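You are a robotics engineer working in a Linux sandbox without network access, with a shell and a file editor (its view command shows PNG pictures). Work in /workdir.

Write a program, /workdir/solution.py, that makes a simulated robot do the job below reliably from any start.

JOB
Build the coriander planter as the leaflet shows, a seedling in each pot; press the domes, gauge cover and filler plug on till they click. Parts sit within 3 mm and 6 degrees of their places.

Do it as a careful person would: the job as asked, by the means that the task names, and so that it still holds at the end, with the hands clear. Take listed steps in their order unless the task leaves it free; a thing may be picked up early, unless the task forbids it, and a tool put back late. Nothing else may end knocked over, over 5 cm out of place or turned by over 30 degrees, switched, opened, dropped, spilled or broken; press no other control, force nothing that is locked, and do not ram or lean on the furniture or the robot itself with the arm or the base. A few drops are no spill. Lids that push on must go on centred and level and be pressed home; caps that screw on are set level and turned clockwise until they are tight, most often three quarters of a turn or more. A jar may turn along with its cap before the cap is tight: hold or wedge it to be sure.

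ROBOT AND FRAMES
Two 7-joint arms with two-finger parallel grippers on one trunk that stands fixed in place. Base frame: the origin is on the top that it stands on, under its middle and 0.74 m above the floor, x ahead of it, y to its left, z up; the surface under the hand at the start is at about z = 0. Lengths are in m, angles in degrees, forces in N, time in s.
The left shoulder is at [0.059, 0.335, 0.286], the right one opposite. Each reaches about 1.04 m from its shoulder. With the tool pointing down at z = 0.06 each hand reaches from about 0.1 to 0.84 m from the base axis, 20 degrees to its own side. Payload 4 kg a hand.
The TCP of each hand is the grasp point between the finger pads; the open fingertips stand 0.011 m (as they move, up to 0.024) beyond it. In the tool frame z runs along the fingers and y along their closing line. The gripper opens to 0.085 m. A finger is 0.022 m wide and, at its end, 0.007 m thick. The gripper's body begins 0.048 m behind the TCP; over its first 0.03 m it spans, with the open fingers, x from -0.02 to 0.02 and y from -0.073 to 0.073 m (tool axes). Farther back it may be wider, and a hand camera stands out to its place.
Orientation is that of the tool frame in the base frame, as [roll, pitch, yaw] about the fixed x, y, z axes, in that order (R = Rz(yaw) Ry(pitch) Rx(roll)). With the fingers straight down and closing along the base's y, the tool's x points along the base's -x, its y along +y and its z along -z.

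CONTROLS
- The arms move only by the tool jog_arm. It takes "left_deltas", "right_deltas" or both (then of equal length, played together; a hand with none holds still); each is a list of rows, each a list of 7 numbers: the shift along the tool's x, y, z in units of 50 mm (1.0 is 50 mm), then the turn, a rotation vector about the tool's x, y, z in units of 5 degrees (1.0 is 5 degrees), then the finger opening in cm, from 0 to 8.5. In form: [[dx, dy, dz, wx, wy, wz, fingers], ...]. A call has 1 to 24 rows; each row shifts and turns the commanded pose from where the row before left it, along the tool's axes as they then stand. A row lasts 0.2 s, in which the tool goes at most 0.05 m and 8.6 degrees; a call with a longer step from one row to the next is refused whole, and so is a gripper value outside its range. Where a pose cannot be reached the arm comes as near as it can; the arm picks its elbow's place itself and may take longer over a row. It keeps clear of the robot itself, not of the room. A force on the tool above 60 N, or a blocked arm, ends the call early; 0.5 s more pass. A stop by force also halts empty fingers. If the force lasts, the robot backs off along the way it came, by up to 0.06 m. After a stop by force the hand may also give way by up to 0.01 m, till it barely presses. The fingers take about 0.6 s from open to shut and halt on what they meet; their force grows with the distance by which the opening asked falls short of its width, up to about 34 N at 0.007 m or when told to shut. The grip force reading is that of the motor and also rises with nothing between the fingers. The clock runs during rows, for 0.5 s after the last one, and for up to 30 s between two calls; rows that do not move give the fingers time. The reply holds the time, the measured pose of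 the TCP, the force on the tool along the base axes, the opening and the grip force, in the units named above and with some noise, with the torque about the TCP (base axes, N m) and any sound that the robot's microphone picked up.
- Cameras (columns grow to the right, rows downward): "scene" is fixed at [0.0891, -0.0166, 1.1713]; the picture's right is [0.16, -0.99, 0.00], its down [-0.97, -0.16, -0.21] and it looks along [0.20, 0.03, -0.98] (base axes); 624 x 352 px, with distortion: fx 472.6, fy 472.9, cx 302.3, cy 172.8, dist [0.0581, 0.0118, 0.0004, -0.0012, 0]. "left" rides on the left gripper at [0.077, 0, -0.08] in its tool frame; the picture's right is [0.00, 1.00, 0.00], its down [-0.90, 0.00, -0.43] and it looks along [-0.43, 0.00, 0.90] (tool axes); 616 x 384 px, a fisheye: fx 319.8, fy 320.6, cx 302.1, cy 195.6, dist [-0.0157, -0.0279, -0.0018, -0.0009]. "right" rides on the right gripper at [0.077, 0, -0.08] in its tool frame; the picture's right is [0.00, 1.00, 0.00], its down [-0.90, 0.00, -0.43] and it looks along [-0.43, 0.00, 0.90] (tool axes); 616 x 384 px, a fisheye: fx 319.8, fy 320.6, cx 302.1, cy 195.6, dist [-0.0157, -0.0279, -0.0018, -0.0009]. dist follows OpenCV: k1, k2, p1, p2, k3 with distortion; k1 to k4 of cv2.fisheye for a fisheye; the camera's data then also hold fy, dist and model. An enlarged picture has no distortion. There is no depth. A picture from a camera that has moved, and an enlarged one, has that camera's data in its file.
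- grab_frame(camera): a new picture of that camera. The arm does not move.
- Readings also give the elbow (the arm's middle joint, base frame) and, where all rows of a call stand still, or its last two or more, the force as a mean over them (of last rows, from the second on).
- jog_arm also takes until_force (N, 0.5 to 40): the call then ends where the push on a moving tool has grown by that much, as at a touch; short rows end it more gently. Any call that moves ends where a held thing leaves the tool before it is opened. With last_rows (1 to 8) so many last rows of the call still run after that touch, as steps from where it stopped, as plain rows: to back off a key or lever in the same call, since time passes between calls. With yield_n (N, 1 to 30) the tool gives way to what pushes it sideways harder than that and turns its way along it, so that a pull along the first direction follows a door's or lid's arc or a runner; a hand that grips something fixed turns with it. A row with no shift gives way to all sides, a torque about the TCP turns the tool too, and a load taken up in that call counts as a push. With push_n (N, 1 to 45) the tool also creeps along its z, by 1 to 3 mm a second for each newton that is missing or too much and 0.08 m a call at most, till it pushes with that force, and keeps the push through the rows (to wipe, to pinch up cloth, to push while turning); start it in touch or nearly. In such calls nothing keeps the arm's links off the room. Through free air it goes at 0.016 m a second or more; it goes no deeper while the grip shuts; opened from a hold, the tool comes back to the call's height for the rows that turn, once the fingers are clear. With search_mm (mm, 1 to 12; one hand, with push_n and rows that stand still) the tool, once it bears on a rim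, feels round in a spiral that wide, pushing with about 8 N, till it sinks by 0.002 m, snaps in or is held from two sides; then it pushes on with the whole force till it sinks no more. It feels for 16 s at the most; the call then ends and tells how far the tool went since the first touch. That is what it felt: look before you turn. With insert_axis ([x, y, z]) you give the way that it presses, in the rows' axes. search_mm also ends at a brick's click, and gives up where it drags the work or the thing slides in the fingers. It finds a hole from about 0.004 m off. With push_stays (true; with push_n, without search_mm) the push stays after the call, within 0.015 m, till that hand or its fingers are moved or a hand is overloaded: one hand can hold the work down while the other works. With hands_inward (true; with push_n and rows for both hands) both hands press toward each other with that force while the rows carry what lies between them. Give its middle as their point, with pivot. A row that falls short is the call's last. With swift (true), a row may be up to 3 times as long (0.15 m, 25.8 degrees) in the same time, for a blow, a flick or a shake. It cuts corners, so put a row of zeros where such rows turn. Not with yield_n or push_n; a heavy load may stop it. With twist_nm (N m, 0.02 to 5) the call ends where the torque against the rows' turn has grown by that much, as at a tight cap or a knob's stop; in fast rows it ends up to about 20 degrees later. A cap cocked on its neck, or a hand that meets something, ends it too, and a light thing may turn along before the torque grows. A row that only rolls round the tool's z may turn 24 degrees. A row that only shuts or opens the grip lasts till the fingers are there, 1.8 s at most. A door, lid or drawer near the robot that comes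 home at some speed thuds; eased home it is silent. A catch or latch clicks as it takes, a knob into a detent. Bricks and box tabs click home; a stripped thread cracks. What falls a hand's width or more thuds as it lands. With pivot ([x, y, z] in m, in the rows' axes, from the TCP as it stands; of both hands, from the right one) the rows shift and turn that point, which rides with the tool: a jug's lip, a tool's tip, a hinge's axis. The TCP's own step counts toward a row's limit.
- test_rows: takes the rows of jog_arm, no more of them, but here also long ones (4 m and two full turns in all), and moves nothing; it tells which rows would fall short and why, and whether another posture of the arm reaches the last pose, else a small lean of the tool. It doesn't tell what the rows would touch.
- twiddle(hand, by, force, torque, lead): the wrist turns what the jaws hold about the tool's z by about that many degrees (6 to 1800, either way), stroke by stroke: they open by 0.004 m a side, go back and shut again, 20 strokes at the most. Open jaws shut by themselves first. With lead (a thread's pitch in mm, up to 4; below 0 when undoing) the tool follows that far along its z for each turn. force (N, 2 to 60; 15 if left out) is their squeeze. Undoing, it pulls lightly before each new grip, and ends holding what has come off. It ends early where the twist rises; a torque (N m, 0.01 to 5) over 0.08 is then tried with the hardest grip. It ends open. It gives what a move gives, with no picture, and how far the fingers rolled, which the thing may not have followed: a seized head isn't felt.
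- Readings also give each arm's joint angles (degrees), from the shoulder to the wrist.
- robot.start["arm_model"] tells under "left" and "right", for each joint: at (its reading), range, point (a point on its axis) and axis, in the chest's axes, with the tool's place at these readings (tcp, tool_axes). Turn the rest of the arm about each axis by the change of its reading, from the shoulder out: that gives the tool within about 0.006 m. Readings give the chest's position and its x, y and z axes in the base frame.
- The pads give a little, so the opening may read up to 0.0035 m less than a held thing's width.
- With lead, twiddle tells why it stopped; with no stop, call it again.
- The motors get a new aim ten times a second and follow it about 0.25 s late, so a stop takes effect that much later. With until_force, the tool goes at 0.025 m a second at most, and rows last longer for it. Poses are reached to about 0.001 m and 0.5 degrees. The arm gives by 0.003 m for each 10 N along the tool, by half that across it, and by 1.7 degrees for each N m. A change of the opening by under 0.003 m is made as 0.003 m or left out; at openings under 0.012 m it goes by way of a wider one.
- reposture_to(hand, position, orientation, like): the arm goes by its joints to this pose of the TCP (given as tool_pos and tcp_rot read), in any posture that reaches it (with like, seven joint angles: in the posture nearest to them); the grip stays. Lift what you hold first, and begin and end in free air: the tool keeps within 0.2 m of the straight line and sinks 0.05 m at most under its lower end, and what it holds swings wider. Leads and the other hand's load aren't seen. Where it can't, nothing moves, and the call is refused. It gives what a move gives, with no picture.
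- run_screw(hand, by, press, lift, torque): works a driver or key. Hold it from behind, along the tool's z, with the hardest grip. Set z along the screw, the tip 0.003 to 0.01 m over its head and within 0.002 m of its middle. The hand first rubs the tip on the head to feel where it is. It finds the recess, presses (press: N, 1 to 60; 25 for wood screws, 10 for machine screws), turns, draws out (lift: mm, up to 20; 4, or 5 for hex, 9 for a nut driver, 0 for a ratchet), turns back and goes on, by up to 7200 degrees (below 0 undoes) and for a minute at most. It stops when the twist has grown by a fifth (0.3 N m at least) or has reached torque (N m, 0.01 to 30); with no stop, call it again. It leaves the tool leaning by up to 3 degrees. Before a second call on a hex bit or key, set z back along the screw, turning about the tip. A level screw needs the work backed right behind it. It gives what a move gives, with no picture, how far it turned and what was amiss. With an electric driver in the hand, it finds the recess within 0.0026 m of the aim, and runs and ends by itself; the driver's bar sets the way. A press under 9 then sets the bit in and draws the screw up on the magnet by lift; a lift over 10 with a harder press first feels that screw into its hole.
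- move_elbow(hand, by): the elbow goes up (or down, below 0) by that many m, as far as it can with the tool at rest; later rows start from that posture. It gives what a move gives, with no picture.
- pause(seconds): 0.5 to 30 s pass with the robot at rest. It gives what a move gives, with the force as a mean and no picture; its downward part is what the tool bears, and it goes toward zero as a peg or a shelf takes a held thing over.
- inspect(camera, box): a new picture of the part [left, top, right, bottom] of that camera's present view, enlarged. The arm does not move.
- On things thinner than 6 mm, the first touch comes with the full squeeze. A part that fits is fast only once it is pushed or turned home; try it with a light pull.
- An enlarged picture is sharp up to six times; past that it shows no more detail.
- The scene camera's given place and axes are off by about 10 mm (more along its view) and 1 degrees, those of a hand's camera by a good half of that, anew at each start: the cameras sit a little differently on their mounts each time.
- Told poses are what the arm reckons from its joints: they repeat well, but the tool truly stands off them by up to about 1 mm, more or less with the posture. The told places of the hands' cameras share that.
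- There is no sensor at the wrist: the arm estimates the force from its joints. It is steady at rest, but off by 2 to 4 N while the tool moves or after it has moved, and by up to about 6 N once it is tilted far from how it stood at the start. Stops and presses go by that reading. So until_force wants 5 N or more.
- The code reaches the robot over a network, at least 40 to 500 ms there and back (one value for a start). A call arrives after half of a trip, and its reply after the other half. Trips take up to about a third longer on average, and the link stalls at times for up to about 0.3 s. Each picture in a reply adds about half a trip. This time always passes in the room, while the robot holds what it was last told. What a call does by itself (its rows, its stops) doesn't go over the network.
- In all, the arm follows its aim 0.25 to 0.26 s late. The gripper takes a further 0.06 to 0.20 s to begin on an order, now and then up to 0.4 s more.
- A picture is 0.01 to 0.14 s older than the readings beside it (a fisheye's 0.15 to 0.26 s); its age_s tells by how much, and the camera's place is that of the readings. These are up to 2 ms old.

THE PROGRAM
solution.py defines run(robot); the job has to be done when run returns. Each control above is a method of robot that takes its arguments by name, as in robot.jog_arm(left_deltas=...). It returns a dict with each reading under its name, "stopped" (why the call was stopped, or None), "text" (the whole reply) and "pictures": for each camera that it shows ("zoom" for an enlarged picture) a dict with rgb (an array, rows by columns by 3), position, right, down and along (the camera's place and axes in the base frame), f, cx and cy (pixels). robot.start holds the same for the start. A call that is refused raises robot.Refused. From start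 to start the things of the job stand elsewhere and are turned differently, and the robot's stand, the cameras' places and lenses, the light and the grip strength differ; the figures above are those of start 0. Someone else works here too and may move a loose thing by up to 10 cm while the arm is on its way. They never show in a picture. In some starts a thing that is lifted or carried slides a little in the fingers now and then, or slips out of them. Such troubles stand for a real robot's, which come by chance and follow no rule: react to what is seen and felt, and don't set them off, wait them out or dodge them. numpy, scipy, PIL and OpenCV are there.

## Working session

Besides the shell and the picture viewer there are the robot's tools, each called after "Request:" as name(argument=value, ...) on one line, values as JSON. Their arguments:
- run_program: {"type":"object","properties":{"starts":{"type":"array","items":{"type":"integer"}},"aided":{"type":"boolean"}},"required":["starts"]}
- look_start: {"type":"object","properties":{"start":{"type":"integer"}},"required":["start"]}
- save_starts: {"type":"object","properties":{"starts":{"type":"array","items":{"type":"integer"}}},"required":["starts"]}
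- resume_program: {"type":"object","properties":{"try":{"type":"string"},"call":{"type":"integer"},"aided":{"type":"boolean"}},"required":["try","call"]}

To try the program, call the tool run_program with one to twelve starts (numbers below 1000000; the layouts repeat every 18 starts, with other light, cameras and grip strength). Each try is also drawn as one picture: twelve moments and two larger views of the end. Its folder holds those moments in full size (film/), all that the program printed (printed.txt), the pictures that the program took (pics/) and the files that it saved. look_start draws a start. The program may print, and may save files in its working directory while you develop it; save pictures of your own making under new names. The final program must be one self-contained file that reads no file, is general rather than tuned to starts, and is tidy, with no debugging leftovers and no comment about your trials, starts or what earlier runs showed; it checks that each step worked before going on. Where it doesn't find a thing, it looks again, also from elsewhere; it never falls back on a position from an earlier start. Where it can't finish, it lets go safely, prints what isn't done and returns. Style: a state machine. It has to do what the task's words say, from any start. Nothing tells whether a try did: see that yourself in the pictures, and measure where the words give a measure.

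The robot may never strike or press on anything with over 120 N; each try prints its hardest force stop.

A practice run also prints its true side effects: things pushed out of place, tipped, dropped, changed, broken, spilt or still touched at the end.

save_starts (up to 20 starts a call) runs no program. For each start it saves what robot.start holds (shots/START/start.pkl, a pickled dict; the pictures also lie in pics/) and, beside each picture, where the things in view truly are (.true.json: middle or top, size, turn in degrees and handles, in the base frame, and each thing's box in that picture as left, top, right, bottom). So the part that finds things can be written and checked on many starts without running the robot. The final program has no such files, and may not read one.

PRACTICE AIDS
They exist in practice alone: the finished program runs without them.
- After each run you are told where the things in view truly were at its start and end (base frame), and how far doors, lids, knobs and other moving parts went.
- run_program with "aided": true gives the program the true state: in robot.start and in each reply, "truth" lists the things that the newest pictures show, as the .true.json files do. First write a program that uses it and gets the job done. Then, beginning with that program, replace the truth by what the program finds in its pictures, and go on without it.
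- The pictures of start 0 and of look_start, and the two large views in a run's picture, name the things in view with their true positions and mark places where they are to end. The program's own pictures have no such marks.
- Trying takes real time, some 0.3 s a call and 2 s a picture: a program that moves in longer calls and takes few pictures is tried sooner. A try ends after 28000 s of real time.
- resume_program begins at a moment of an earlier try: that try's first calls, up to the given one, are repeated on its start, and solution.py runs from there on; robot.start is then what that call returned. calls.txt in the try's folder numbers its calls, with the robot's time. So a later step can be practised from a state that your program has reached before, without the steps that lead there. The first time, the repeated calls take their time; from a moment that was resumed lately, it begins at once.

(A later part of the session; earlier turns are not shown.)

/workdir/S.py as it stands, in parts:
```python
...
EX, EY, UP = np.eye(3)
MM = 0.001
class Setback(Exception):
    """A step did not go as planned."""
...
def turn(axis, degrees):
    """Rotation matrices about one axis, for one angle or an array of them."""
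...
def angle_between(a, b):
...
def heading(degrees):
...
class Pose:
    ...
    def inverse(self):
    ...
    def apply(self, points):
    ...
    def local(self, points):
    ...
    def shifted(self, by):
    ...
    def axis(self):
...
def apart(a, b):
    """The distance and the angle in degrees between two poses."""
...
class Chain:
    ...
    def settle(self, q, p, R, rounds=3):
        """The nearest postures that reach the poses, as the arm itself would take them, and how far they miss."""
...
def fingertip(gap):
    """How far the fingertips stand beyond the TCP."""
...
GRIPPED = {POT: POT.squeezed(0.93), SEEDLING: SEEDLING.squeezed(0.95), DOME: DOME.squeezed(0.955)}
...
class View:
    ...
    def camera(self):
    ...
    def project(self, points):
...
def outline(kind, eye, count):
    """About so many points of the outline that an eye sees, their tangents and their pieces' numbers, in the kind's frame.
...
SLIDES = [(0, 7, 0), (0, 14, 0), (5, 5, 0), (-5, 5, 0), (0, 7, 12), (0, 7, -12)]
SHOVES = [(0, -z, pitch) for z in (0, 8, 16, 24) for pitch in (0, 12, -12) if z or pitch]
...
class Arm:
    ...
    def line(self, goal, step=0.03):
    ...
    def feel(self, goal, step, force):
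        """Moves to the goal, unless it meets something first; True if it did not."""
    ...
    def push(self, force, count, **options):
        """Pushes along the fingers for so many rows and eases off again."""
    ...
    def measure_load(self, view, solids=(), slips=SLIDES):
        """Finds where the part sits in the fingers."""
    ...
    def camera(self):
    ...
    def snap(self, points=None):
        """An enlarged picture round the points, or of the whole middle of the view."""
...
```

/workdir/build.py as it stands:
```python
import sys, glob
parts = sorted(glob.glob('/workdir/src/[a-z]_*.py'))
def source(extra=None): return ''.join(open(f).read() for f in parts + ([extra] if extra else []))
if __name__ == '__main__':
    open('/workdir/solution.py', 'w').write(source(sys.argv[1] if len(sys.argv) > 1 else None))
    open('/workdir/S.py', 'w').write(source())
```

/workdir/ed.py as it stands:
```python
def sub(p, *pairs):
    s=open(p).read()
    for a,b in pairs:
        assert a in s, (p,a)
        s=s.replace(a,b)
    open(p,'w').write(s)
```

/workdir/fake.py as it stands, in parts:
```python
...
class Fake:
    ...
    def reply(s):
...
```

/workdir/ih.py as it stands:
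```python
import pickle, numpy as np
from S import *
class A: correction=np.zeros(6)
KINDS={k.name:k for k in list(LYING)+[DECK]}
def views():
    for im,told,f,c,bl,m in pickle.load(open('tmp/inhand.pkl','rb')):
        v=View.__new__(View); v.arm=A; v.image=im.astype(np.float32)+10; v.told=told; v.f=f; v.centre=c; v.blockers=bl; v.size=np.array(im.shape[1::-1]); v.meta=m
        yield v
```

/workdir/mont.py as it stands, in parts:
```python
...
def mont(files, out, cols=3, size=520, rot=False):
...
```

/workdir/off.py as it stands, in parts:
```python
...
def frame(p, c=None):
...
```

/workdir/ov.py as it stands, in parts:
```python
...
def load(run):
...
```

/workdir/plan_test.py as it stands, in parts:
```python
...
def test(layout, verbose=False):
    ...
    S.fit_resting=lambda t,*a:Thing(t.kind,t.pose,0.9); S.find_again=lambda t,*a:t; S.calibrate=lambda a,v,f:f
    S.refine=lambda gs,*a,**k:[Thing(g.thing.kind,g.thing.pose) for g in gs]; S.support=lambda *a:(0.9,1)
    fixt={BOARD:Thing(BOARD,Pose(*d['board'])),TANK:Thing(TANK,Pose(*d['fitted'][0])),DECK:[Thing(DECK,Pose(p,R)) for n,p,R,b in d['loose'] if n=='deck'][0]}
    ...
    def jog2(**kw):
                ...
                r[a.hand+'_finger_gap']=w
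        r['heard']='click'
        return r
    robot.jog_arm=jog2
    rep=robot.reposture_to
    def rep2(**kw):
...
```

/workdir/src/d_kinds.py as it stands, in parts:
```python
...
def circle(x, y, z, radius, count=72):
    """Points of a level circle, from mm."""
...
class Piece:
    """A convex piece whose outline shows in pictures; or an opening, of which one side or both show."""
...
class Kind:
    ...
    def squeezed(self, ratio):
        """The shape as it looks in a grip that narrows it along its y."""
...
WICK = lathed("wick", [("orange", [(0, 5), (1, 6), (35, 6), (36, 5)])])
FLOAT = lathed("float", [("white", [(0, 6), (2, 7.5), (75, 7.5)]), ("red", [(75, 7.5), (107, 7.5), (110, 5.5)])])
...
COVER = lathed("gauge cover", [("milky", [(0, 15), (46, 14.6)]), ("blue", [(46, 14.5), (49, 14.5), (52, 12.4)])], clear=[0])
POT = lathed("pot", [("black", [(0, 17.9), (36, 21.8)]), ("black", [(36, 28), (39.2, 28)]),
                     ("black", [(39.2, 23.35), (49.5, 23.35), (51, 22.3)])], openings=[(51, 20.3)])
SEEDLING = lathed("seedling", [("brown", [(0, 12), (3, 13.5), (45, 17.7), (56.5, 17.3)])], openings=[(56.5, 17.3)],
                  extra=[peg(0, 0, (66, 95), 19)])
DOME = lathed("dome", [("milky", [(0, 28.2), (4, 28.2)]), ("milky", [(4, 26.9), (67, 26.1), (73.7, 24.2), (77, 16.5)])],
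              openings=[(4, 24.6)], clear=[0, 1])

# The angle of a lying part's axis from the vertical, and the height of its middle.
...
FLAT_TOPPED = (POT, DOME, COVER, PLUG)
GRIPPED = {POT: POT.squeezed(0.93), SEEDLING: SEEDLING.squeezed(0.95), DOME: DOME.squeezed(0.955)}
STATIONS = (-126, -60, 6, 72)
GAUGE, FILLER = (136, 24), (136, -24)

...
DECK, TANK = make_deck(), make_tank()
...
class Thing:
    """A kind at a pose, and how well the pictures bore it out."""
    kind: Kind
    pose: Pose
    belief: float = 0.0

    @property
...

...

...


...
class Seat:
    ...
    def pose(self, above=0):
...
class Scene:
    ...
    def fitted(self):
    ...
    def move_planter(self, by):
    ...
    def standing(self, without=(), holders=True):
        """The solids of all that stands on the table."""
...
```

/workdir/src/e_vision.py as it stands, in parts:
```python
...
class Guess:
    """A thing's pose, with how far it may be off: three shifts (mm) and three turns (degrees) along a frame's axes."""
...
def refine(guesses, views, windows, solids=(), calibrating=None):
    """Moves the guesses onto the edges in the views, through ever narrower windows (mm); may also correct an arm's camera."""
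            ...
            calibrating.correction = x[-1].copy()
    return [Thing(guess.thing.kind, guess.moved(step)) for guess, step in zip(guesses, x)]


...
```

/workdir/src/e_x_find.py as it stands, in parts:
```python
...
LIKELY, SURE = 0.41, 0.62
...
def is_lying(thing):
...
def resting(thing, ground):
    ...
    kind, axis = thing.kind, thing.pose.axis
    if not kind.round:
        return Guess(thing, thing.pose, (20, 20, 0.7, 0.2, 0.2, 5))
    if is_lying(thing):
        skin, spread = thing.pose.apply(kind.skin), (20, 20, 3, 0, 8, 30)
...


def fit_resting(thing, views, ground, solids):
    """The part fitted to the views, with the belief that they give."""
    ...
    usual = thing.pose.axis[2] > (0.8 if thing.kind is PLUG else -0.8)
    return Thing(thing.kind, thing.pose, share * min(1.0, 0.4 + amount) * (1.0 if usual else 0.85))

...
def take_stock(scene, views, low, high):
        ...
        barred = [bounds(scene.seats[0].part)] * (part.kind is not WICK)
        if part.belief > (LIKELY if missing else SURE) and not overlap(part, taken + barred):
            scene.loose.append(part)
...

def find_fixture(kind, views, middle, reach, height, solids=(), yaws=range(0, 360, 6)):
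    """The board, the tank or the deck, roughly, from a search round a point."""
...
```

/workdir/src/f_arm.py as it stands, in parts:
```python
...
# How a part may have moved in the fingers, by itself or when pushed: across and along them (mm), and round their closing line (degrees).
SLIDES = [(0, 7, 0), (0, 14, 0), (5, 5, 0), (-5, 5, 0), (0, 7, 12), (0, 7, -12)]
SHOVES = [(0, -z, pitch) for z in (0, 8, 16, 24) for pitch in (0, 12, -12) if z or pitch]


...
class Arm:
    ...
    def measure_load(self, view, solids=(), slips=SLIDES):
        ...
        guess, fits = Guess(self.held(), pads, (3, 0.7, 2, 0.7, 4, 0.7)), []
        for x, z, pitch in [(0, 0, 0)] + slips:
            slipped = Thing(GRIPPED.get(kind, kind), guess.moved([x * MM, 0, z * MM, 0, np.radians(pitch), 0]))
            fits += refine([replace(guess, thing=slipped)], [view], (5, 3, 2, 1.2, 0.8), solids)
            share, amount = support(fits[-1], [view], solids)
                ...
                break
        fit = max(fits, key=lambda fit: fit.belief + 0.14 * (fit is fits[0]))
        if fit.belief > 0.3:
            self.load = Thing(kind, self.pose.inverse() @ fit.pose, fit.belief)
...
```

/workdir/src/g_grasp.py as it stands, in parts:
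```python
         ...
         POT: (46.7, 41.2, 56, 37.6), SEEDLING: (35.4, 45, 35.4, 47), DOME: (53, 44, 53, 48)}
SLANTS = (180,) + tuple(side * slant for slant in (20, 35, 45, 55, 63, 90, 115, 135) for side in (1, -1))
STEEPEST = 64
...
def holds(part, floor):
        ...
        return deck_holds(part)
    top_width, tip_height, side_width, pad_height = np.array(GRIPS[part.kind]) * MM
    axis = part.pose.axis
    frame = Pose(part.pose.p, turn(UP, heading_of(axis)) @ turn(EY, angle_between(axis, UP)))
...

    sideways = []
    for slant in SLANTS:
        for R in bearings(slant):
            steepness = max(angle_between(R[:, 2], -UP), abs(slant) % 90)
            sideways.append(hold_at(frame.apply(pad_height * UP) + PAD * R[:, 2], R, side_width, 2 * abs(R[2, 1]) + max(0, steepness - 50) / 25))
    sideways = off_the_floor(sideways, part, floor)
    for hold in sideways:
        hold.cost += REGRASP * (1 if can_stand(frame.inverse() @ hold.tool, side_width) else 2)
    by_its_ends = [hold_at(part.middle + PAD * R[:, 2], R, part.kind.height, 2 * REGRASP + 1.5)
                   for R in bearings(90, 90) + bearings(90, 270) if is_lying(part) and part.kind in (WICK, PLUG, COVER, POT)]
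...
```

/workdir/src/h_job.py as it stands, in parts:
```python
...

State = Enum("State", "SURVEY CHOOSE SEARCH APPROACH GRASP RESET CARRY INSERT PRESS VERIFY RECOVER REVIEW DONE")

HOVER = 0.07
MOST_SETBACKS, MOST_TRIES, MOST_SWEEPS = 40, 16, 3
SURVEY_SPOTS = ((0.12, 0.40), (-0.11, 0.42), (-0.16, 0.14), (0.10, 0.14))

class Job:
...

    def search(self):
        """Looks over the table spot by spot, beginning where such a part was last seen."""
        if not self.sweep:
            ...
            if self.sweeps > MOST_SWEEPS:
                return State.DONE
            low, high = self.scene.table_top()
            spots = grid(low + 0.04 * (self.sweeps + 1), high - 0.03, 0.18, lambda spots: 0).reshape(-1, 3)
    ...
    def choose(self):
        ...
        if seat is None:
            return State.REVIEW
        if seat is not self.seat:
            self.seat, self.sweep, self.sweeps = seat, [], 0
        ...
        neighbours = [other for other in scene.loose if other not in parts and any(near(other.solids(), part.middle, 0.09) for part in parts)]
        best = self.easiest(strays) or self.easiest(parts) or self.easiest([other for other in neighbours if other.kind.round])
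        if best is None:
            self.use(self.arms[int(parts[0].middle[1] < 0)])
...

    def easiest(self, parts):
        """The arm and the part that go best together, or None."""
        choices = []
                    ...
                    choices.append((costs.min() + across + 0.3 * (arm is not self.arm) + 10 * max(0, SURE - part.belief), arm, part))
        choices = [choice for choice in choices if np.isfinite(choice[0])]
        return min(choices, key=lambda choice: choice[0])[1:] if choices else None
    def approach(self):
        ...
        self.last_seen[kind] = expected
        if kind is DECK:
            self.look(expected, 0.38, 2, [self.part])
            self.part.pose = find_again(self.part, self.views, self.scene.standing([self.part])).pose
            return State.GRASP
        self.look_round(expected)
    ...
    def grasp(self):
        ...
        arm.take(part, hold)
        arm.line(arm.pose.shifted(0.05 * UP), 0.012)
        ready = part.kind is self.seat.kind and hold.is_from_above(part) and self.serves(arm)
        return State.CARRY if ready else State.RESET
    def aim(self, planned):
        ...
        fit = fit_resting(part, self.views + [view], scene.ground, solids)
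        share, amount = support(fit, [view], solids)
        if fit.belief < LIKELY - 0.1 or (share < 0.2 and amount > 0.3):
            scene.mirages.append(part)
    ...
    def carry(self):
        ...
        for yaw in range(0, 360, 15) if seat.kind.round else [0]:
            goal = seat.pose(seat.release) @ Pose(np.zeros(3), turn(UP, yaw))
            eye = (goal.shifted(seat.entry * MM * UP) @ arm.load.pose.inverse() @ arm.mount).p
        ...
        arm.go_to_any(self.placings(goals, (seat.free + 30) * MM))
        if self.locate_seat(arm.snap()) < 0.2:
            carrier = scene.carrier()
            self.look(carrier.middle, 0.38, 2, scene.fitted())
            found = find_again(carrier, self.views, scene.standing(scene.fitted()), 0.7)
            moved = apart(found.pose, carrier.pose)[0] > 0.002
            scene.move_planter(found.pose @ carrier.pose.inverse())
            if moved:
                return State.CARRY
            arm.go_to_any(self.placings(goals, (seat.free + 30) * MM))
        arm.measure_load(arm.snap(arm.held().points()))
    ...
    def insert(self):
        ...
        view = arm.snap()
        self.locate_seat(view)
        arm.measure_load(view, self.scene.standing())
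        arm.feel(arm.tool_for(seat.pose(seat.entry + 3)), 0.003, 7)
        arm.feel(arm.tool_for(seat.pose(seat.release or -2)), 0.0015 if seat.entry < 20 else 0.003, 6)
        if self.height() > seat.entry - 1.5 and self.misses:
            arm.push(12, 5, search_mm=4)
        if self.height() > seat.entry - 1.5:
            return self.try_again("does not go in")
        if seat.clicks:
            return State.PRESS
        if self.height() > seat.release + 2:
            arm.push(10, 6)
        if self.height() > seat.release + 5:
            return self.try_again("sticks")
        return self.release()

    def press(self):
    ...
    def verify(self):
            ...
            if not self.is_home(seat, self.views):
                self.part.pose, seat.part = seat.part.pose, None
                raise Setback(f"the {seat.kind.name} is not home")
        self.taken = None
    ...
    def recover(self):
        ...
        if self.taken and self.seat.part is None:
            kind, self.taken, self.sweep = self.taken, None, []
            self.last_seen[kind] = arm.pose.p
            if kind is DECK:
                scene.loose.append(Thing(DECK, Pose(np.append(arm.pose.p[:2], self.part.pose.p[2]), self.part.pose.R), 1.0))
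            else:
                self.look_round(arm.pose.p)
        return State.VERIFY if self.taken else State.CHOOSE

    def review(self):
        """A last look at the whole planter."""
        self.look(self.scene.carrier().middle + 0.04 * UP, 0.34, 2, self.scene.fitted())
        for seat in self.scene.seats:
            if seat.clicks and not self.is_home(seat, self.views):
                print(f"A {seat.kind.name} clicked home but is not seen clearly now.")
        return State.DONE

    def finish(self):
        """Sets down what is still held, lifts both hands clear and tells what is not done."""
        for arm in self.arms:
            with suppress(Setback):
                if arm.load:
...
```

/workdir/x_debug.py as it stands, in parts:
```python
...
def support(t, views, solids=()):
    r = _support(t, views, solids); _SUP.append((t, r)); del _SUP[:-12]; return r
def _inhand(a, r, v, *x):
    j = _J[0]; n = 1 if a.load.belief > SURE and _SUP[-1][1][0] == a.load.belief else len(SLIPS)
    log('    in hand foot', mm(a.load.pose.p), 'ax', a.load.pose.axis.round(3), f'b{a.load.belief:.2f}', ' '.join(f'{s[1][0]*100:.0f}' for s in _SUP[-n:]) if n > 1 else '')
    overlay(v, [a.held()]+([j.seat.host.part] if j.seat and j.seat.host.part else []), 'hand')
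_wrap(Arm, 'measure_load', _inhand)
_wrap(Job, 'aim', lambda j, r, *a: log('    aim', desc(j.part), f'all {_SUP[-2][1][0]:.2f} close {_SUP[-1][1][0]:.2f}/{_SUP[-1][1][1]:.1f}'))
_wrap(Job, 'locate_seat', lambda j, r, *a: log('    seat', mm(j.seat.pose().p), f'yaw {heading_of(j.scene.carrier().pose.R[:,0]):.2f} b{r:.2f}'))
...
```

View /workdir/tmp/a.jpg

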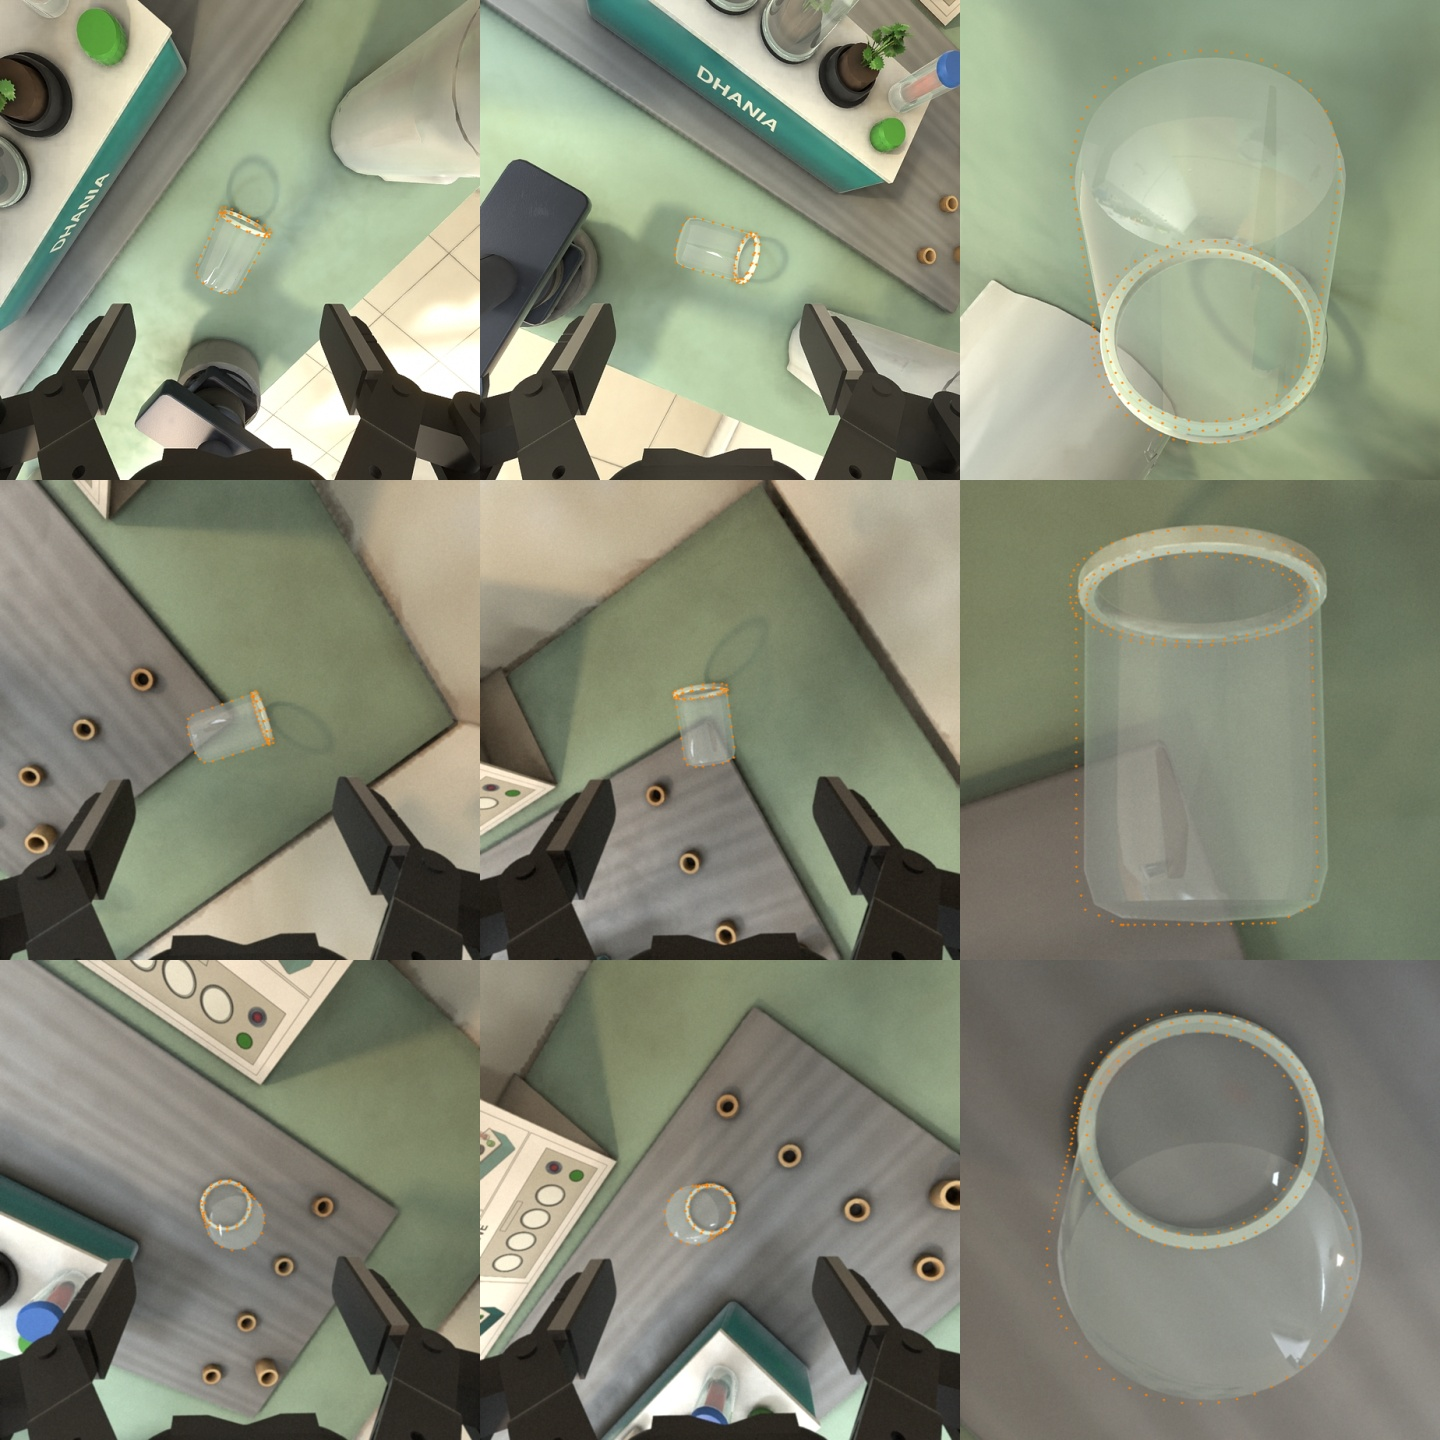

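```bash
cd /workdir; cat > /tmp/e2.py <<'E'
import sys; sys.path.insert(0,'/workdir')
from ed import sub
sub('src/d_kinds.py',
('''[(4, 26.9), (67, 26.1), (73.7, 24.2), (77, 16.5)])],
              openings=[(4, 24.6)], clear=[0, 1])
''','''[(4, 26.8), (65, 25.9), (72, 24.7), (75.2, 16.5)])], clear=[0, 1])
'''),
('''GRIPPED = {POT: POT.squeezed(0.93), SEEDLING: SEEDLING.squeezed(0.95), DOME: DOME.squeezed(0.955)}
''','''GRIPPED = {POT: POT.squeezed(0.93), SEEDLING: SEEDLING.squeezed(0.95),
           DOME: replace(DOME, pieces=DOME.pieces + [Piece(circle(0, 0, 4, 24.6), opening=True)]).squeezed(0.95)}
'''),
('''    """A kind at a pose, and how well the pictures bore it out."""
    kind: Kind
    pose: Pose
    belief: float = 0.0
''','''    """A kind at a pose, how well the pictures bore it out, and whether it hangs part way in a seat."""
    kind: Kind
    pose: Pose
    belief: float = 0.0
    perched: bool = False
'''))
sub('src/e_vision.py',
('''    return [Thing(guess.thing.kind, guess.moved(step)) for guess, step in zip(guesses, x)]''',
 '''    return [replace(guess.thing, pose=guess.moved(step)) for guess, step in zip(guesses, x)]'''))
sub('src/e_x_find.py',
('''    if not kind.round:
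        return Guess(thing, thing.pose, (20, 20, 0.7, 0.2, 0.2, 5))
''','''    if thing.perched:
        return Guess(thing, thing.pose, (3, 3, 5, 6, 6, 0))
    if not kind.round:
        return Guess(thing, thing.pose, (20, 20, 0.7, 0.2, 0.2, 5))
'''),
('''    return Thing(thing.kind, thing.pose, share * min''','''    return replace(thing, belief=share * min'''),
('''and not overlap(part, taken + barred):''','''and (part.perched or not overlap(part, taken + barred)):'''),
('''def find_fixture(''','''def find_perched(seat, views, scene):
    """The part that has stopped part way in the seat, or None."""
    leans = [np.eye(3)] + [turn(heading(towards), 15) for towards in range(0, 360, 60)]
    guesses = [Thing(seat.kind, seat.pose(above) @ Pose(np.zeros(3), lean), perched=True)
               for above in np.arange(0, seat.entry + 4, 8) for lean in leans]
    best = max((fit_resting(guess, views, scene.ground, scene.standing()) for guess in guesses), key=lambda fit: fit.belief)
    return best if best.belief > LIKELY + 0.05 else None


def find_fixture('''))
sub('src/h_job.py',
('''PRESS VERIFY RECOVER REVIEW DONE''','''PRESS VERIFY RECOVER DONE'''),
('''            return State.REVIEW
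''','''            return State.DONE
'''),
('''        best = self.easiest(strays) or self.easiest(parts) or self.easiest([other for other in neighbours if other.kind.round])
''','''        neighbours = [other for other in neighbours if other.kind.round]
        best = self.easiest(strays) or self.easiest(parts, HOPELESS) or self.easiest(neighbours, HOPELESS) or self.easiest(parts)
'''),
('''HOVER = 0.07
''','''HOVER = 0.07
HOPELESS = 16
'''),
('''    def easiest(self, parts):
        """The arm and the part that go best together, or None."""''','''    def easiest(self, parts, limit=np.inf):
        """The arm and the part that go best together, at a cost under the limit; or None."""'''),
('''if np.isfinite(choice[0])]''','''if choice[0] < limit]'''),
('''        if kind is DECK:
            self.look(expected, 0.38, 2, [self.part])
''','''        if kind is DECK:
            self.find_planter()
            self.look(expected, 0.38, 2, [self.part])
'''),
('''    def search(self):
''','''    def find_planter(self):
        """Looks for the planter afresh; True if it has moved."""
        scene, carrier = self.scene, self.scene.carrier()
        self.look(carrier.middle, 0.34, 2, scene.fitted())
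        found = find_again(carrier, self.views, scene.standing(scene.fitted()), 0.7)
        moved = apart(found.pose, carrier.pose)[0] > 0.002
        scene.move_planter(found.pose @ carrier.pose.inverse())
        return moved

    def search(self):
'''),
('''        arm.line(arm.pose.shifted(0.05 * UP), 0.012)
''','''        arm.line(arm.pose.shifted((0.09 if part.perched else 0.05) * UP), 0.012)
'''),
('''        share, amount = support(fit, [view], solids)
        if fit.belief''','''        fit, = refine([Guess(fit, Pose(fit.middle, np.eye(3)), (1.5, 1.5, 0.7, 0, 0, 0))], [view], (3, 2, 1.2), solids)
        share, amount = support(fit, [view], solids)
        if fit.belief'''),
('''goal = seat.pose(seat.release) @''','''goal = seat.pose(max(seat.aim, 0)) @'''),
('''        if self.locate_seat(arm.snap()) < 0.2:
            carrier = scene.carrier()
            self.look(carrier.middle, 0.38, 2, scene.fitted())
            found = find_again(carrier, self.views, scene.standing(scene.fitted()), 0.7)
            moved = apart(found.pose, carrier.pose)[0] > 0.002
            scene.move_planter(found.pose @ carrier.pose.inverse())
            if moved:
                return State.CARRY
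''','''        if seat.kind.round and self.locate_seat(arm.snap()) < 0.2:
            if self.find_planter():
                return State.CARRY
'''),
('''        self.locate_seat(view)
        arm.measure_load(view, self.scene.standing())
        arm.feel(arm.tool_for(seat.pose(seat.entry + 3)), 0.003, 7)
        arm.feel(arm.tool_for(seat.pose(seat.release or -2)), 0.0015 if seat.entry < 20 else 0.003, 6)
        if self.height() > seat.entry - 1.5 and self.misses:
            arm.push(12, 5, search_mm=4)
        if self.height() > seat.entry - 1.5:
            return self.try_again("does not go in")
        if seat.clicks:
            return State.PRESS
        if self.height() > seat.release + 2:
            arm.push(10, 6)
        if self.height() > seat.release + 5:
            return self.try_again("sticks")
        return self.release()
''','''        self.locate_seat(view)
        arm.measure_load(view, self.scene.standing(), SLIDES + SHOVES * bool(self.misses))
        if angle_between(arm.load.pose.axis, -UP) > 9:
            raise Setback(f"the {seat.kind.name} sits askew in the fingers")
        arm.feel(arm.tool_for(seat.pose(seat.entry + 3)), 0.003, 7)
        if arm.feel(arm.tool_for(seat.pose(seat.aim)), 0.0015 if seat.entry < 20 else 0.003, 6) and self.height() < -3.5:
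            return self.try_again("does not land")
        if self.height() > seat.jam:
            arm.push(12, 5, search_mm=4)
        if self.height() > seat.jam:
            return self.try_again("does not go in")
        return State.PRESS if seat.clicks else self.release()
'''),
('''                self.part.pose, seat.part = seat.part.pose, None
                raise''','''                seat.part = None
                raise'''),
('''            kind, self.taken, self.sweep = self.taken, None, []
            self.last_seen[kind] = arm.pose.p
            if kind is DECK:
                scene.loose.append(Thing(DECK, Pose(np.append(arm.pose.p[:2], self.part.pose.p[2]), self.part.pose.R), 1.0))
            else:
                self.look_round(arm.pose.p)
        return State.VERIFY if self.taken else State.CHOOSE

    def review(self):
        """A last look at the whole planter."""
        self.look(self.scene.carrier().middle + 0.04 * UP, 0.34, 2, self.scene.fitted())
        for seat in self.scene.seats:
            if seat.clicks and not self.is_home(seat, self.views):
                print(f"A {seat.kind.name} clicked home but is not seen clearly now.")
        return State.DONE
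''','''            kind, self.taken, self.sweep = self.taken, None, []
            self.look_for_lost(kind, arm.pose.p)
        return State.VERIFY if self.taken else State.CHOOSE

    def look_for_lost(self, kind, point):
        """Looks for a part that has left the fingers about here: in its seat, and lying about."""
        scene, seat = self.scene, self.seat
        self.last_seen[kind] = point
        at_seat = kind is seat.kind and np.linalg.norm((point - seat.pose().p)[:2]) < 0.08
        if kind is DECK:
            scene.loose.append(Thing(DECK, seat.pose() if at_seat else self.part.pose, 1.0))
            return
        if at_seat:
            self.look(seat.pose(kind.height / MM / 2).p, 0.24, 2, [])
            perched = find_perched(seat, self.views, scene)
            if perched:
                scene.loose.append(perched)
                return
        self.look_round(point)
'''),
)
sub('src/g_grasp.py',
('''SLANTS = (180,)''','''# The width and the pads' height for holds nearer the foot, where there is no room for the others.
LOW_GRIPS = {WICK: (12, 12), FLOAT: (15, 35), COVER: (29.8, 14), POT: (40, 13), SEEDLING: (31, 20), DOME: (53.2, 20)}
SLANTS = (180,)'''),
('''    top_width, tip_height, side_width, pad_height = np.array(GRIPS[part.kind]) * MM
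''','''    top_width, tip_height, *side_grip = np.array(GRIPS[part.kind]) * MM
'''),
('''    sideways = []
    for slant in SLANTS:
        for R in bearings(slant):
            steepness = max(angle_between(R[:, 2], -UP), abs(slant) % 90)
            sideways.append(hold_at(frame.apply(pad_height * UP) + PAD * R[:, 2], R, side_width, 2 * abs(R[2, 1]) + max(0, steepness - 50) / 25))
    sideways = off_the_floor(sideways, part, floor)
    for hold in sideways:
        hold.cost += REGRASP * (1 if can_stand(frame.inverse() @ hold.tool, side_width) else 2)
''','''    def slanted(width, height, cost):
        found = [hold_at(frame.apply(height * UP) + PAD * R[:, 2], R, width,
                         cost + 2 * abs(R[2, 1]) + max(0, angle_between(R[:, 2], -UP) - 50, abs(slant) % 90 - 50) / 25)
                 for slant in SLANTS for R in bearings(slant)]
        return [replace(hold, cost=hold.cost + REGRASP * (1 if can_stand(frame.inverse() @ hold.tool, width) else 2))
                for hold in off_the_floor(found, part, floor)]

    sideways = slanted(*side_grip, 0) + (slanted(*np.array(LOW_GRIPS[part.kind]) * MM, 2) if is_lying(part) and part.kind in LOW_GRIPS else [])
'''))
sub('x_debug.py', ("else len(SLIPS)", "else 1+len(x[1] if len(x)>1 else SLIDES)"), ("del _SUP[:-12]", "del _SUP[:-20]"),
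 ("f'all {_SUP[-2][1][0]:.2f} close", "f'shift {mm(_SUP[-1][0].pose.p-_SUP[-2][0].pose.p)} all {_SUP[-2][1][0]:.2f} close"))
sub('plan_test.py', ("        r['heard']='click'\n", "        r['heard']='click'\n        if kw.get('until_force')==6 and j.seat.aim<0 and j.arm.load and j.height()<15:\n            a=j.arm; P=a.tool_for(j.seat.pose()); robot.q[a.hand]=a.chain.settle(robot.q[a.hand],P.p,P.R)[0]; g=r[a.hand+'_finger_gap']; r=robot.reply(); r[a.hand+'_finger_gap']=g; r['stopped']='touch'\n"))
E
python3 /tmp/e2.py; python3 build.py x_debug.py; export OMP_NUM_THREADS=1 OPENBLAS_NUM_THREADS=1; timeout 200 python3 t25.py | grep -E "^019|dome"; (timeout 380 python3 plan_test.py 5 8 > tmp/p1.txt 2>&1 & timeout 380 python3 plan_test.py 12 2 > tmp/p2.txt 2>&1; wait); cat tmp/p1.txt tmp/p2.txt | cut -c1-400
```

```text
019_start36 491 seedling slant 35 b0.33 [ 7.   0.3 11.4] 11
019_start36 579 dome slant 0 b0.62 [-1.6  1.1  5.1] 3
019_start36 693 dome slant 90 b0.69 [-2.8  0.5  1.6] 2
019_start39 94 wick slant 0 b0.60 [-3.   0.9  6.2] 1
019_start39 174 deck slant 0 b0.54 [-2.1  0.3 12.7] 1
019_start39 274 deck slant 0 b0.51 [-0.8  0.6  7.4] 0
019_start39 306 float slant 0 b0.52 [-0.8 -0.1  4.6] 1
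019_start39 354 gauge cover slant 45 b0.74 [6.3 1.3 9.5] 13
019_start39 444 pot slant 0 b0.31 [ 0.3  0.5 -0.7] 0
019_start39 487 pot slant 0 b0.00 [0. 0. 0.] 0
019_start39 512 pot slant 55 b0.79 [ 3.3  0.9 -0.7] 1
019_start40 150 deck slant 0 b0.79 [-3.6 -0.1  7. ] 1
019_start42 514 seedling slant 135 b0.95 [-2.2  1.4  1.7] 2
('dome', False) 14 median [ 0.63  0.04  0.03 -0.34  0.52] sd [0.07 0.87 0.46 1.51 0.73]
('dome', True) 12 median [0.64 0.12 0.39 0.21 0.64] sd [0.11 1.05 0.55 1.15 0.46]
grasp: the wick is not where it was seen
grasp: the wick is not where it was seen
grasp: the wick is not where it was seen
grasp: the wick is not where it was seen
grasp: the wick is not where it was seen
grasp: the wick is not where it was seen
grasp: the wick is not where it was seen
grasp: the wick is not where it was seen
Not fitted: wick, wick, wick, wick, deck, float, filler plug, gauge cover, pot, pot, pot, pot, seedling, seedling, seedling, seedling, dome, dome, dome, dome
layout 5: robot 184s calls 77 rep 0 cpu 28s setbacks 8 | 
grasp: the wick is not where it was seen
grasp: the wick is not where it was seen
grasp: the wick is not where it was seen
grasp: the wick is not where it was seen
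grasp: the wick is not where it was seen
grasp: the wick is not where it was seen
grasp: the wick is not where it was seen
grasp: the wick is not where it was seen
Not fitted: wick, wick, wick, wick, deck, float, filler plug, gauge cover, pot, pot, pot, pot, seedling, seedling, seedling, seedling, dome, dome, dome, dome
layout 8: robot 176s calls 76 rep 0 cpu 30s setbacks 8 | 
grasp: the wick is not where it was seen
grasp: the wick is not where it was seen
grasp: the wick is not where it was seen
grasp: the wick is not where it was seen
grasp: the wick is not where it was seen
grasp: the wick is not where it was seen
grasp: the wick is not where it was seen
grasp: the wick is not where it was seen
Not fitted: wick, wick, wick, wick, deck, float, filler plug, gauge cover, pot, pot, pot, pot, seedling, seedling, seedling, seedling, dome, dome, dome, dome
layout 12: robot 164s calls 75 rep 0 cpu 31s setbacks 8 | 
grasp: the wick is not where it was seen
grasp: the wick is not where it was seen
grasp: the wick is not where it was seen
grasp: the wick is not where it was seen
grasp: the wick is not where it was seen
grasp: the wick is not where it was seen
grasp: the wick is not where it was seen
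grasp: the wick is not where it was seen
Not fitted: wick, wick, wick, wick, deck, float, filler plug, gauge cover, pot, pot, pot, pot, seedling, seedling, seedling, seedling, dome, dome, dome, dome
layout 2: robot 231s calls 83 rep 5 cpu 41s setbacks 8 | 
```

```bash
cd /workdir; sed -i 's/S.refine=lambda gs,\*a,\*\*k:\[Thing(g.thing.kind,g.thing.pose) for g in gs\]/S.refine=lambda gs,*a,**k:[replace(g.thing) for g in gs]/' plan_test.py; export OMP_NUM_THREADS=1 OPENBLAS_NUM_THREADS=1; (timeout 500 python3 plan_test.py 5 8 12 2 > tmp/p1.txt 2>&1 &) ; cat > t28.py <<'E'
from ih import *
from mont import mont
ims=[]
for v in views():
    m=v.meta
    if not m['first'] or m['load'][0]!='dome' or angle_between(Pose(*m['load'][1:]).axis,-UP)>5: continue
    tool=Pose(*m['pose']); L0=Pose(*m['load'][1:]); pads=tool@Pose(UP*(fingertip(m['gap'])-PAD),np.eye(3)); g=Guess(Thing(DOME,tool@L0),pads,(3,.7,2,.7,4,.7)); s=''; fs=[]
    for x,z,p in [(0,0,0)]+SLIDES:
        f,=refine([replace(g,thing=Thing(GRIPPED[DOME],g.moved([x*MM,0,z*MM,0,np.radians(p),0])))],[v],(5,3,2,1.2,.8)); L=tool.inverse()@f.pose; d=(L.p-L0.p)*1000
        s+=f' {support(f,[v])[0]:.2f}({d[0]:.0f},{d[2]:.0f},{np.degrees(L.axis[0]):.0f})'; fs.append(f)
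    print(m['run'][-2:],m['call'],s)
    if m['call']==579:
        for f in (fs[0],fs[1],fs[4]):
            im=np.clip(v.image[:,:,::-1]-10,0,255).astype(np.uint8).copy()
            for u,w in v.project(f.pose.apply(outline(f.kind,f.pose.local(v.camera.p),200)[0])): cv2.circle(im,(int(u*8),int(w*8)),8,(0,0,255),-1,cv2.LINE_AA,3)
            ims.append(im)
mont(ims,'tmp/a.jpg',3,560)
E
timeout 300 python3 t28.py
```

```text
36 531  0.58(0,0,-1) 0.48(-1,6,1) 0.18(-2,13,1) 0.41(1,4,1) 0.46(-1,3,-1) 0.37(6,5,-9) 0.26(-6,6,8)
36 579  0.40(3,-1,-3) 0.17(1,7,-1) 0.21(-3,14,1) 0.29(3,5,-0) 0.62(-2,5,-3) 0.41(5,6,-9) 0.23(-7,7,9)
36 666  0.65(-0,1,-0) 0.47(-1,7,1) 0.20(-2,13,2) 0.37(2,4,1) 0.64(-1,2,0) 0.22(9,6,-10) 0.54(-3,7,5)
36 740  0.51(-0,1,-1) 0.37(0,6,1) 0.21(-2,13,1) 0.29(3,4,2) 0.51(-1,4,-4) 0.24(7,6,-9) 0.43(-3,7,7)
42 589  0.68(0,-0,-0) 0.25(-2,7,0) 0.21(-3,14,2) 0.26(1,5,2) 0.44(-3,3,-1) 0.16(12,6,-13) 0.46(-4,6,6)
42 640  0.65(1,-1,-0) 0.30(-1,7,1) 0.17(-2,13,2) 0.22(1,4,2) 0.44(-2,3,-1) 0.17(11,7,-12) 0.47(-3,6,6)
42 698  0.82(-1,-0,-0) 0.24(-1,6,2) 0.16(-4,14,2) 0.20(-0,4,2) 0.66(-1,2,-5) 0.24(10,6,-12) 0.50(-5,7,7)
42 741  0.68(2,-0,-1) 0.24(2,7,-0) 0.20(-1,14,2) 0.40(3,4,0) 0.65(2,2,-6) 0.37(7,6,-9) 0.26(-5,6,8)
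42 783  0.66(1,-1,-0) 0.49(-1,7,-0) 0.24(-1,13,2) 0.36(2,4,2) 0.50(0,4,-4) 0.35(7,6,-9) 0.24(-5,6,8)
42 842  0.55(-0,1,-0) 0.18(0,7,-0) 0.21(-2,14,1) 0.27(3,6,1) 0.58(-1,4,-4) 0.34(5,5,-9) 0.38(-4,7,7)
43 445  0.64(1,-1,-0) 0.28(-1,6,2) 0.11(-2,13,3) 0.27(1,4,3) 0.44(-0,4,-3) 0.25(11,6,-12) 0.49(-3,6,6)
43 490  0.54(1,-1,-1) 0.25(1,7,-1) 0.16(-2,13,3) 0.33(4,5,-0) 0.61(-1,5,-3) 0.35(8,6,-9) 0.49(-3,5,6)
43 536  0.61(1,-0,-1) 0.36(-0,7,1) 0.17(-1,14,1) 0.27(2,5,2) 0.32(-1,2,-3) 0.38(7,5,-10) 0.30(-4,7,7)
43 595  0.56(-0,-0,-1) 0.20(0,7,0) 0.14(-2,13,2) 0.25(2,5,1) 0.48(-3,5,0) 0.19(8,6,-10) 0.45(-3,5,6)
```

View /workdir/tmp/a.jpg

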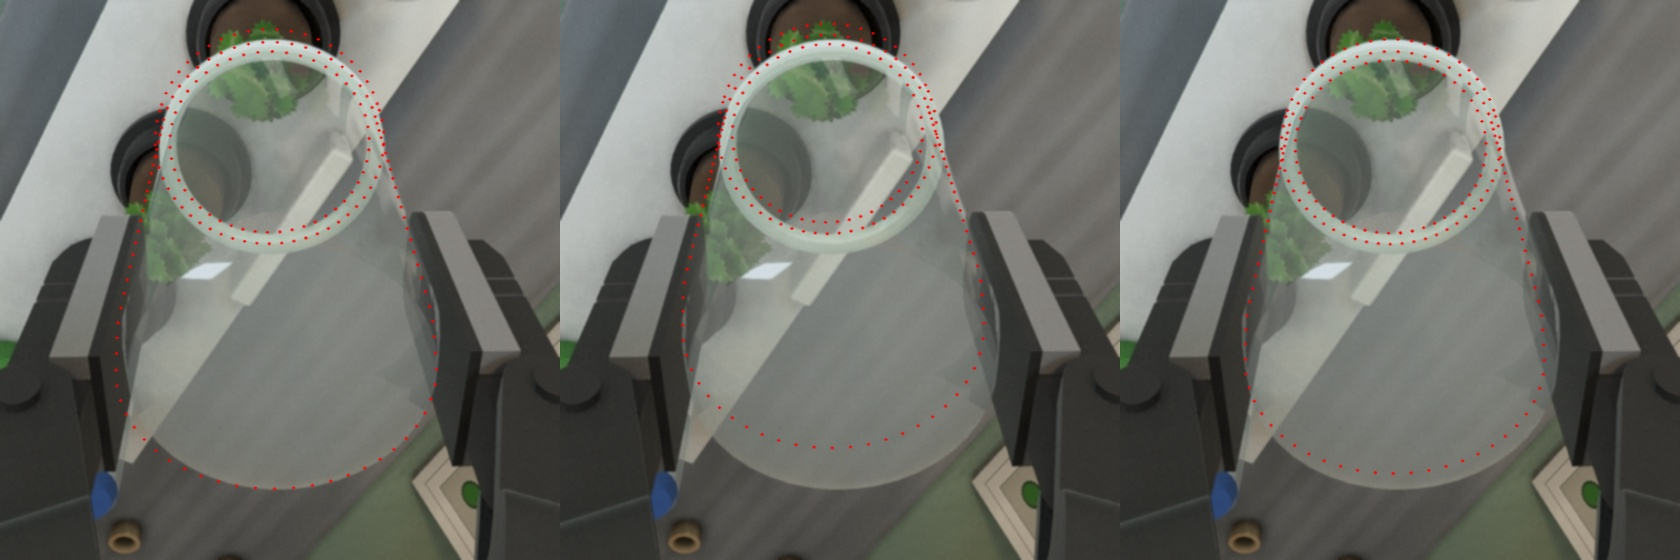

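```bash
cd /workdir; cat > /tmp/e3.py <<'E'
import sys; sys.path.insert(0,'/workdir')
from ed import sub
sub('src/f_arm.py',
('''SLIDES = [(0, 7, 0), (0, 14, 0), (5, 5, 0), (-5, 5, 0), (0, 7, 12), (0, 7, -12)]
SHOVES = [(0, -z, pitch) for z in (0, 8, 16, 24) for pitch in (0, 12, -12) if z or pitch]
''','''SLIDES = [(x, z, 0) for x in (0, 2.5, -2.5) for z in (0, 4, 7, 10, 14)] + [(x, 6, pitch) for x in (0, 5, -5) for pitch in (0, 10, -10)]
SHOVES = [(0, -z, pitch) for z in range(0, 26, 4) for pitch in (0, 6, -6, 12, -12)]
'''),
('''in [(0, 0, 0)] + slips:''','''in slips:'''),
('''[view], (5, 3, 2, 1.2, 0.8), solids)''','''[view], (2.5, 1.5, 1, 0.8), solids)'''),
('''        fit = max(fits, key=lambda fit: fit.belief + 0.14 * (fit is fits[0]))
''','''        fit = max(fits, key=lambda fit: fit.belief - min(0.14, apart(fit.pose, guess.thing.pose) @ np.array([25, 0.015])))
'''))
sub('x_debug.py', ("1+len(x[1] if len(x)>1 else SLIDES)", "len(x[1] if len(x)>1 else SLIDES)"), ("del _SUP[:-20]", "del _SUP[:-70]"), ("for s in _SUP[-n:]) if n > 1", "for s in _SUP[-n:][:5]) if n > 1"))
E
python3 /tmp/e3.py; sed -i 's/apart(fit.pose, guess.thing.pose) @ np.array(\[25, 0.015\])/np.dot(apart(fit.pose, guess.thing.pose), (25, 0.015))/' src/f_arm.py; python3 build.py x_debug.py; export OMP_NUM_THREADS=1 OPENBLAS_NUM_THREADS=1; time timeout 400 python3 t25.py; cat tmp/p1.txt | cut -c1-400
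```

```text
019_start36 491 seedling slant 35 b0.00 [0. 0. 0.] 0
019_start39 94 wick slant 0 b0.75 [-1.2  1.6  3.6] 1
019_start39 174 deck slant 0 b0.61 [-2.3  0.2  9.8] 1
019_start39 274 deck slant 0 b0.56 [-0.7  0.9  6. ] 1
019_start39 306 float slant 0 b0.52 [-0.6 -0.1  3.8] 1
019_start39 354 gauge cover slant 45 b0.73 [4.9 1.3 8.4] 11
019_start39 444 pot slant 0 b0.31 [ 0.4  0.4 -0.7] 0
019_start39 487 pot slant 0 b0.40 [ 2.9 -0.1  6.2] 2
019_start39 512 pot slant 55 b0.79 [ 3.3  0.9 -0.7] 1
019_start40 150 deck slant 0 b0.79 [-3.6 -0.1  7.3] 1
019_start42 434 seedling slant 45 b0.36 [0.  0.1 0.1] 0
019_start42 514 seedling slant 135 b0.95 [-2.2  1.4  1.7] 2
019_start42 531 seedling slant 55 b0.94 [-1.1  1.  11.5] 10
019_start43 226 gauge cover slant 45 b0.62 [-3.2  0.   2.8] 1
('wick', False) 24 median [ 0.83 -0.42  0.23  0.21  1.11] sd [0.09 0.76 0.61 0.73 0.5 ]
('deck', False) 7 median [ 0.68 -0.66  0.07  0.92  0.41] sd [0.07 1.5  0.31 3.74 0.38]
('float', False) 6 median [ 0.8  -0.36  0.22  0.19  0.42] sd [0.13 0.74 0.54 1.39 0.26]
('filler plug', False) 6 median [0.92 0.79 0.35 0.23 1.02] sd [0.03 0.93 0.46 0.4  0.26]
('gauge cover', True) 9 median [ 0.69 -0.64  0.56 -0.09  0.57] sd [0.08 2.04 0.65 2.92 3.37]
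('gauge cover', False) 6 median [ 0.76 -0.05  0.2  -0.19  0.7 ] sd [0.07 0.84 0.61 0.43 0.15]
('pot', False) 37 median [ 0.54 -0.14  0.27  1.05  0.19] sd [0.05 0.88 0.43 1.11 0.31]
('pot', True) 4 median [ 0.62 -0.88  0.47  1.05  0.48] sd [0.14 1.95 0.85 0.81 0.39]
('seedling', False) 17 median [ 0.71  0.7   0.65 -0.27  0.38] sd [0.08 0.64 0.63 0.54 0.15]
('seedling', True) 9 median [0.83 0.   0.98 0.08 0.44] sd [0.31 0.95 0.44 3.59 3.06]
('dome', False) 14 median [ 0.65  0.06  0.05 -0.34  0.51] sd [0.08 0.72 0.48 0.62 0.3 ]
('dome', True) 12 median [ 0.65  0.    0.31 -0.1   0.7 ] sd [0.11 0.88 0.55 1.18 0.31]
('wick', True) 5 median [ 0.93  0.39  0.21 -0.04  0.27] sd [0.1  0.42 0.76 0.61 0.36]
real	0m24.228s
user	0m23.772s
sys	0m0.172s
```

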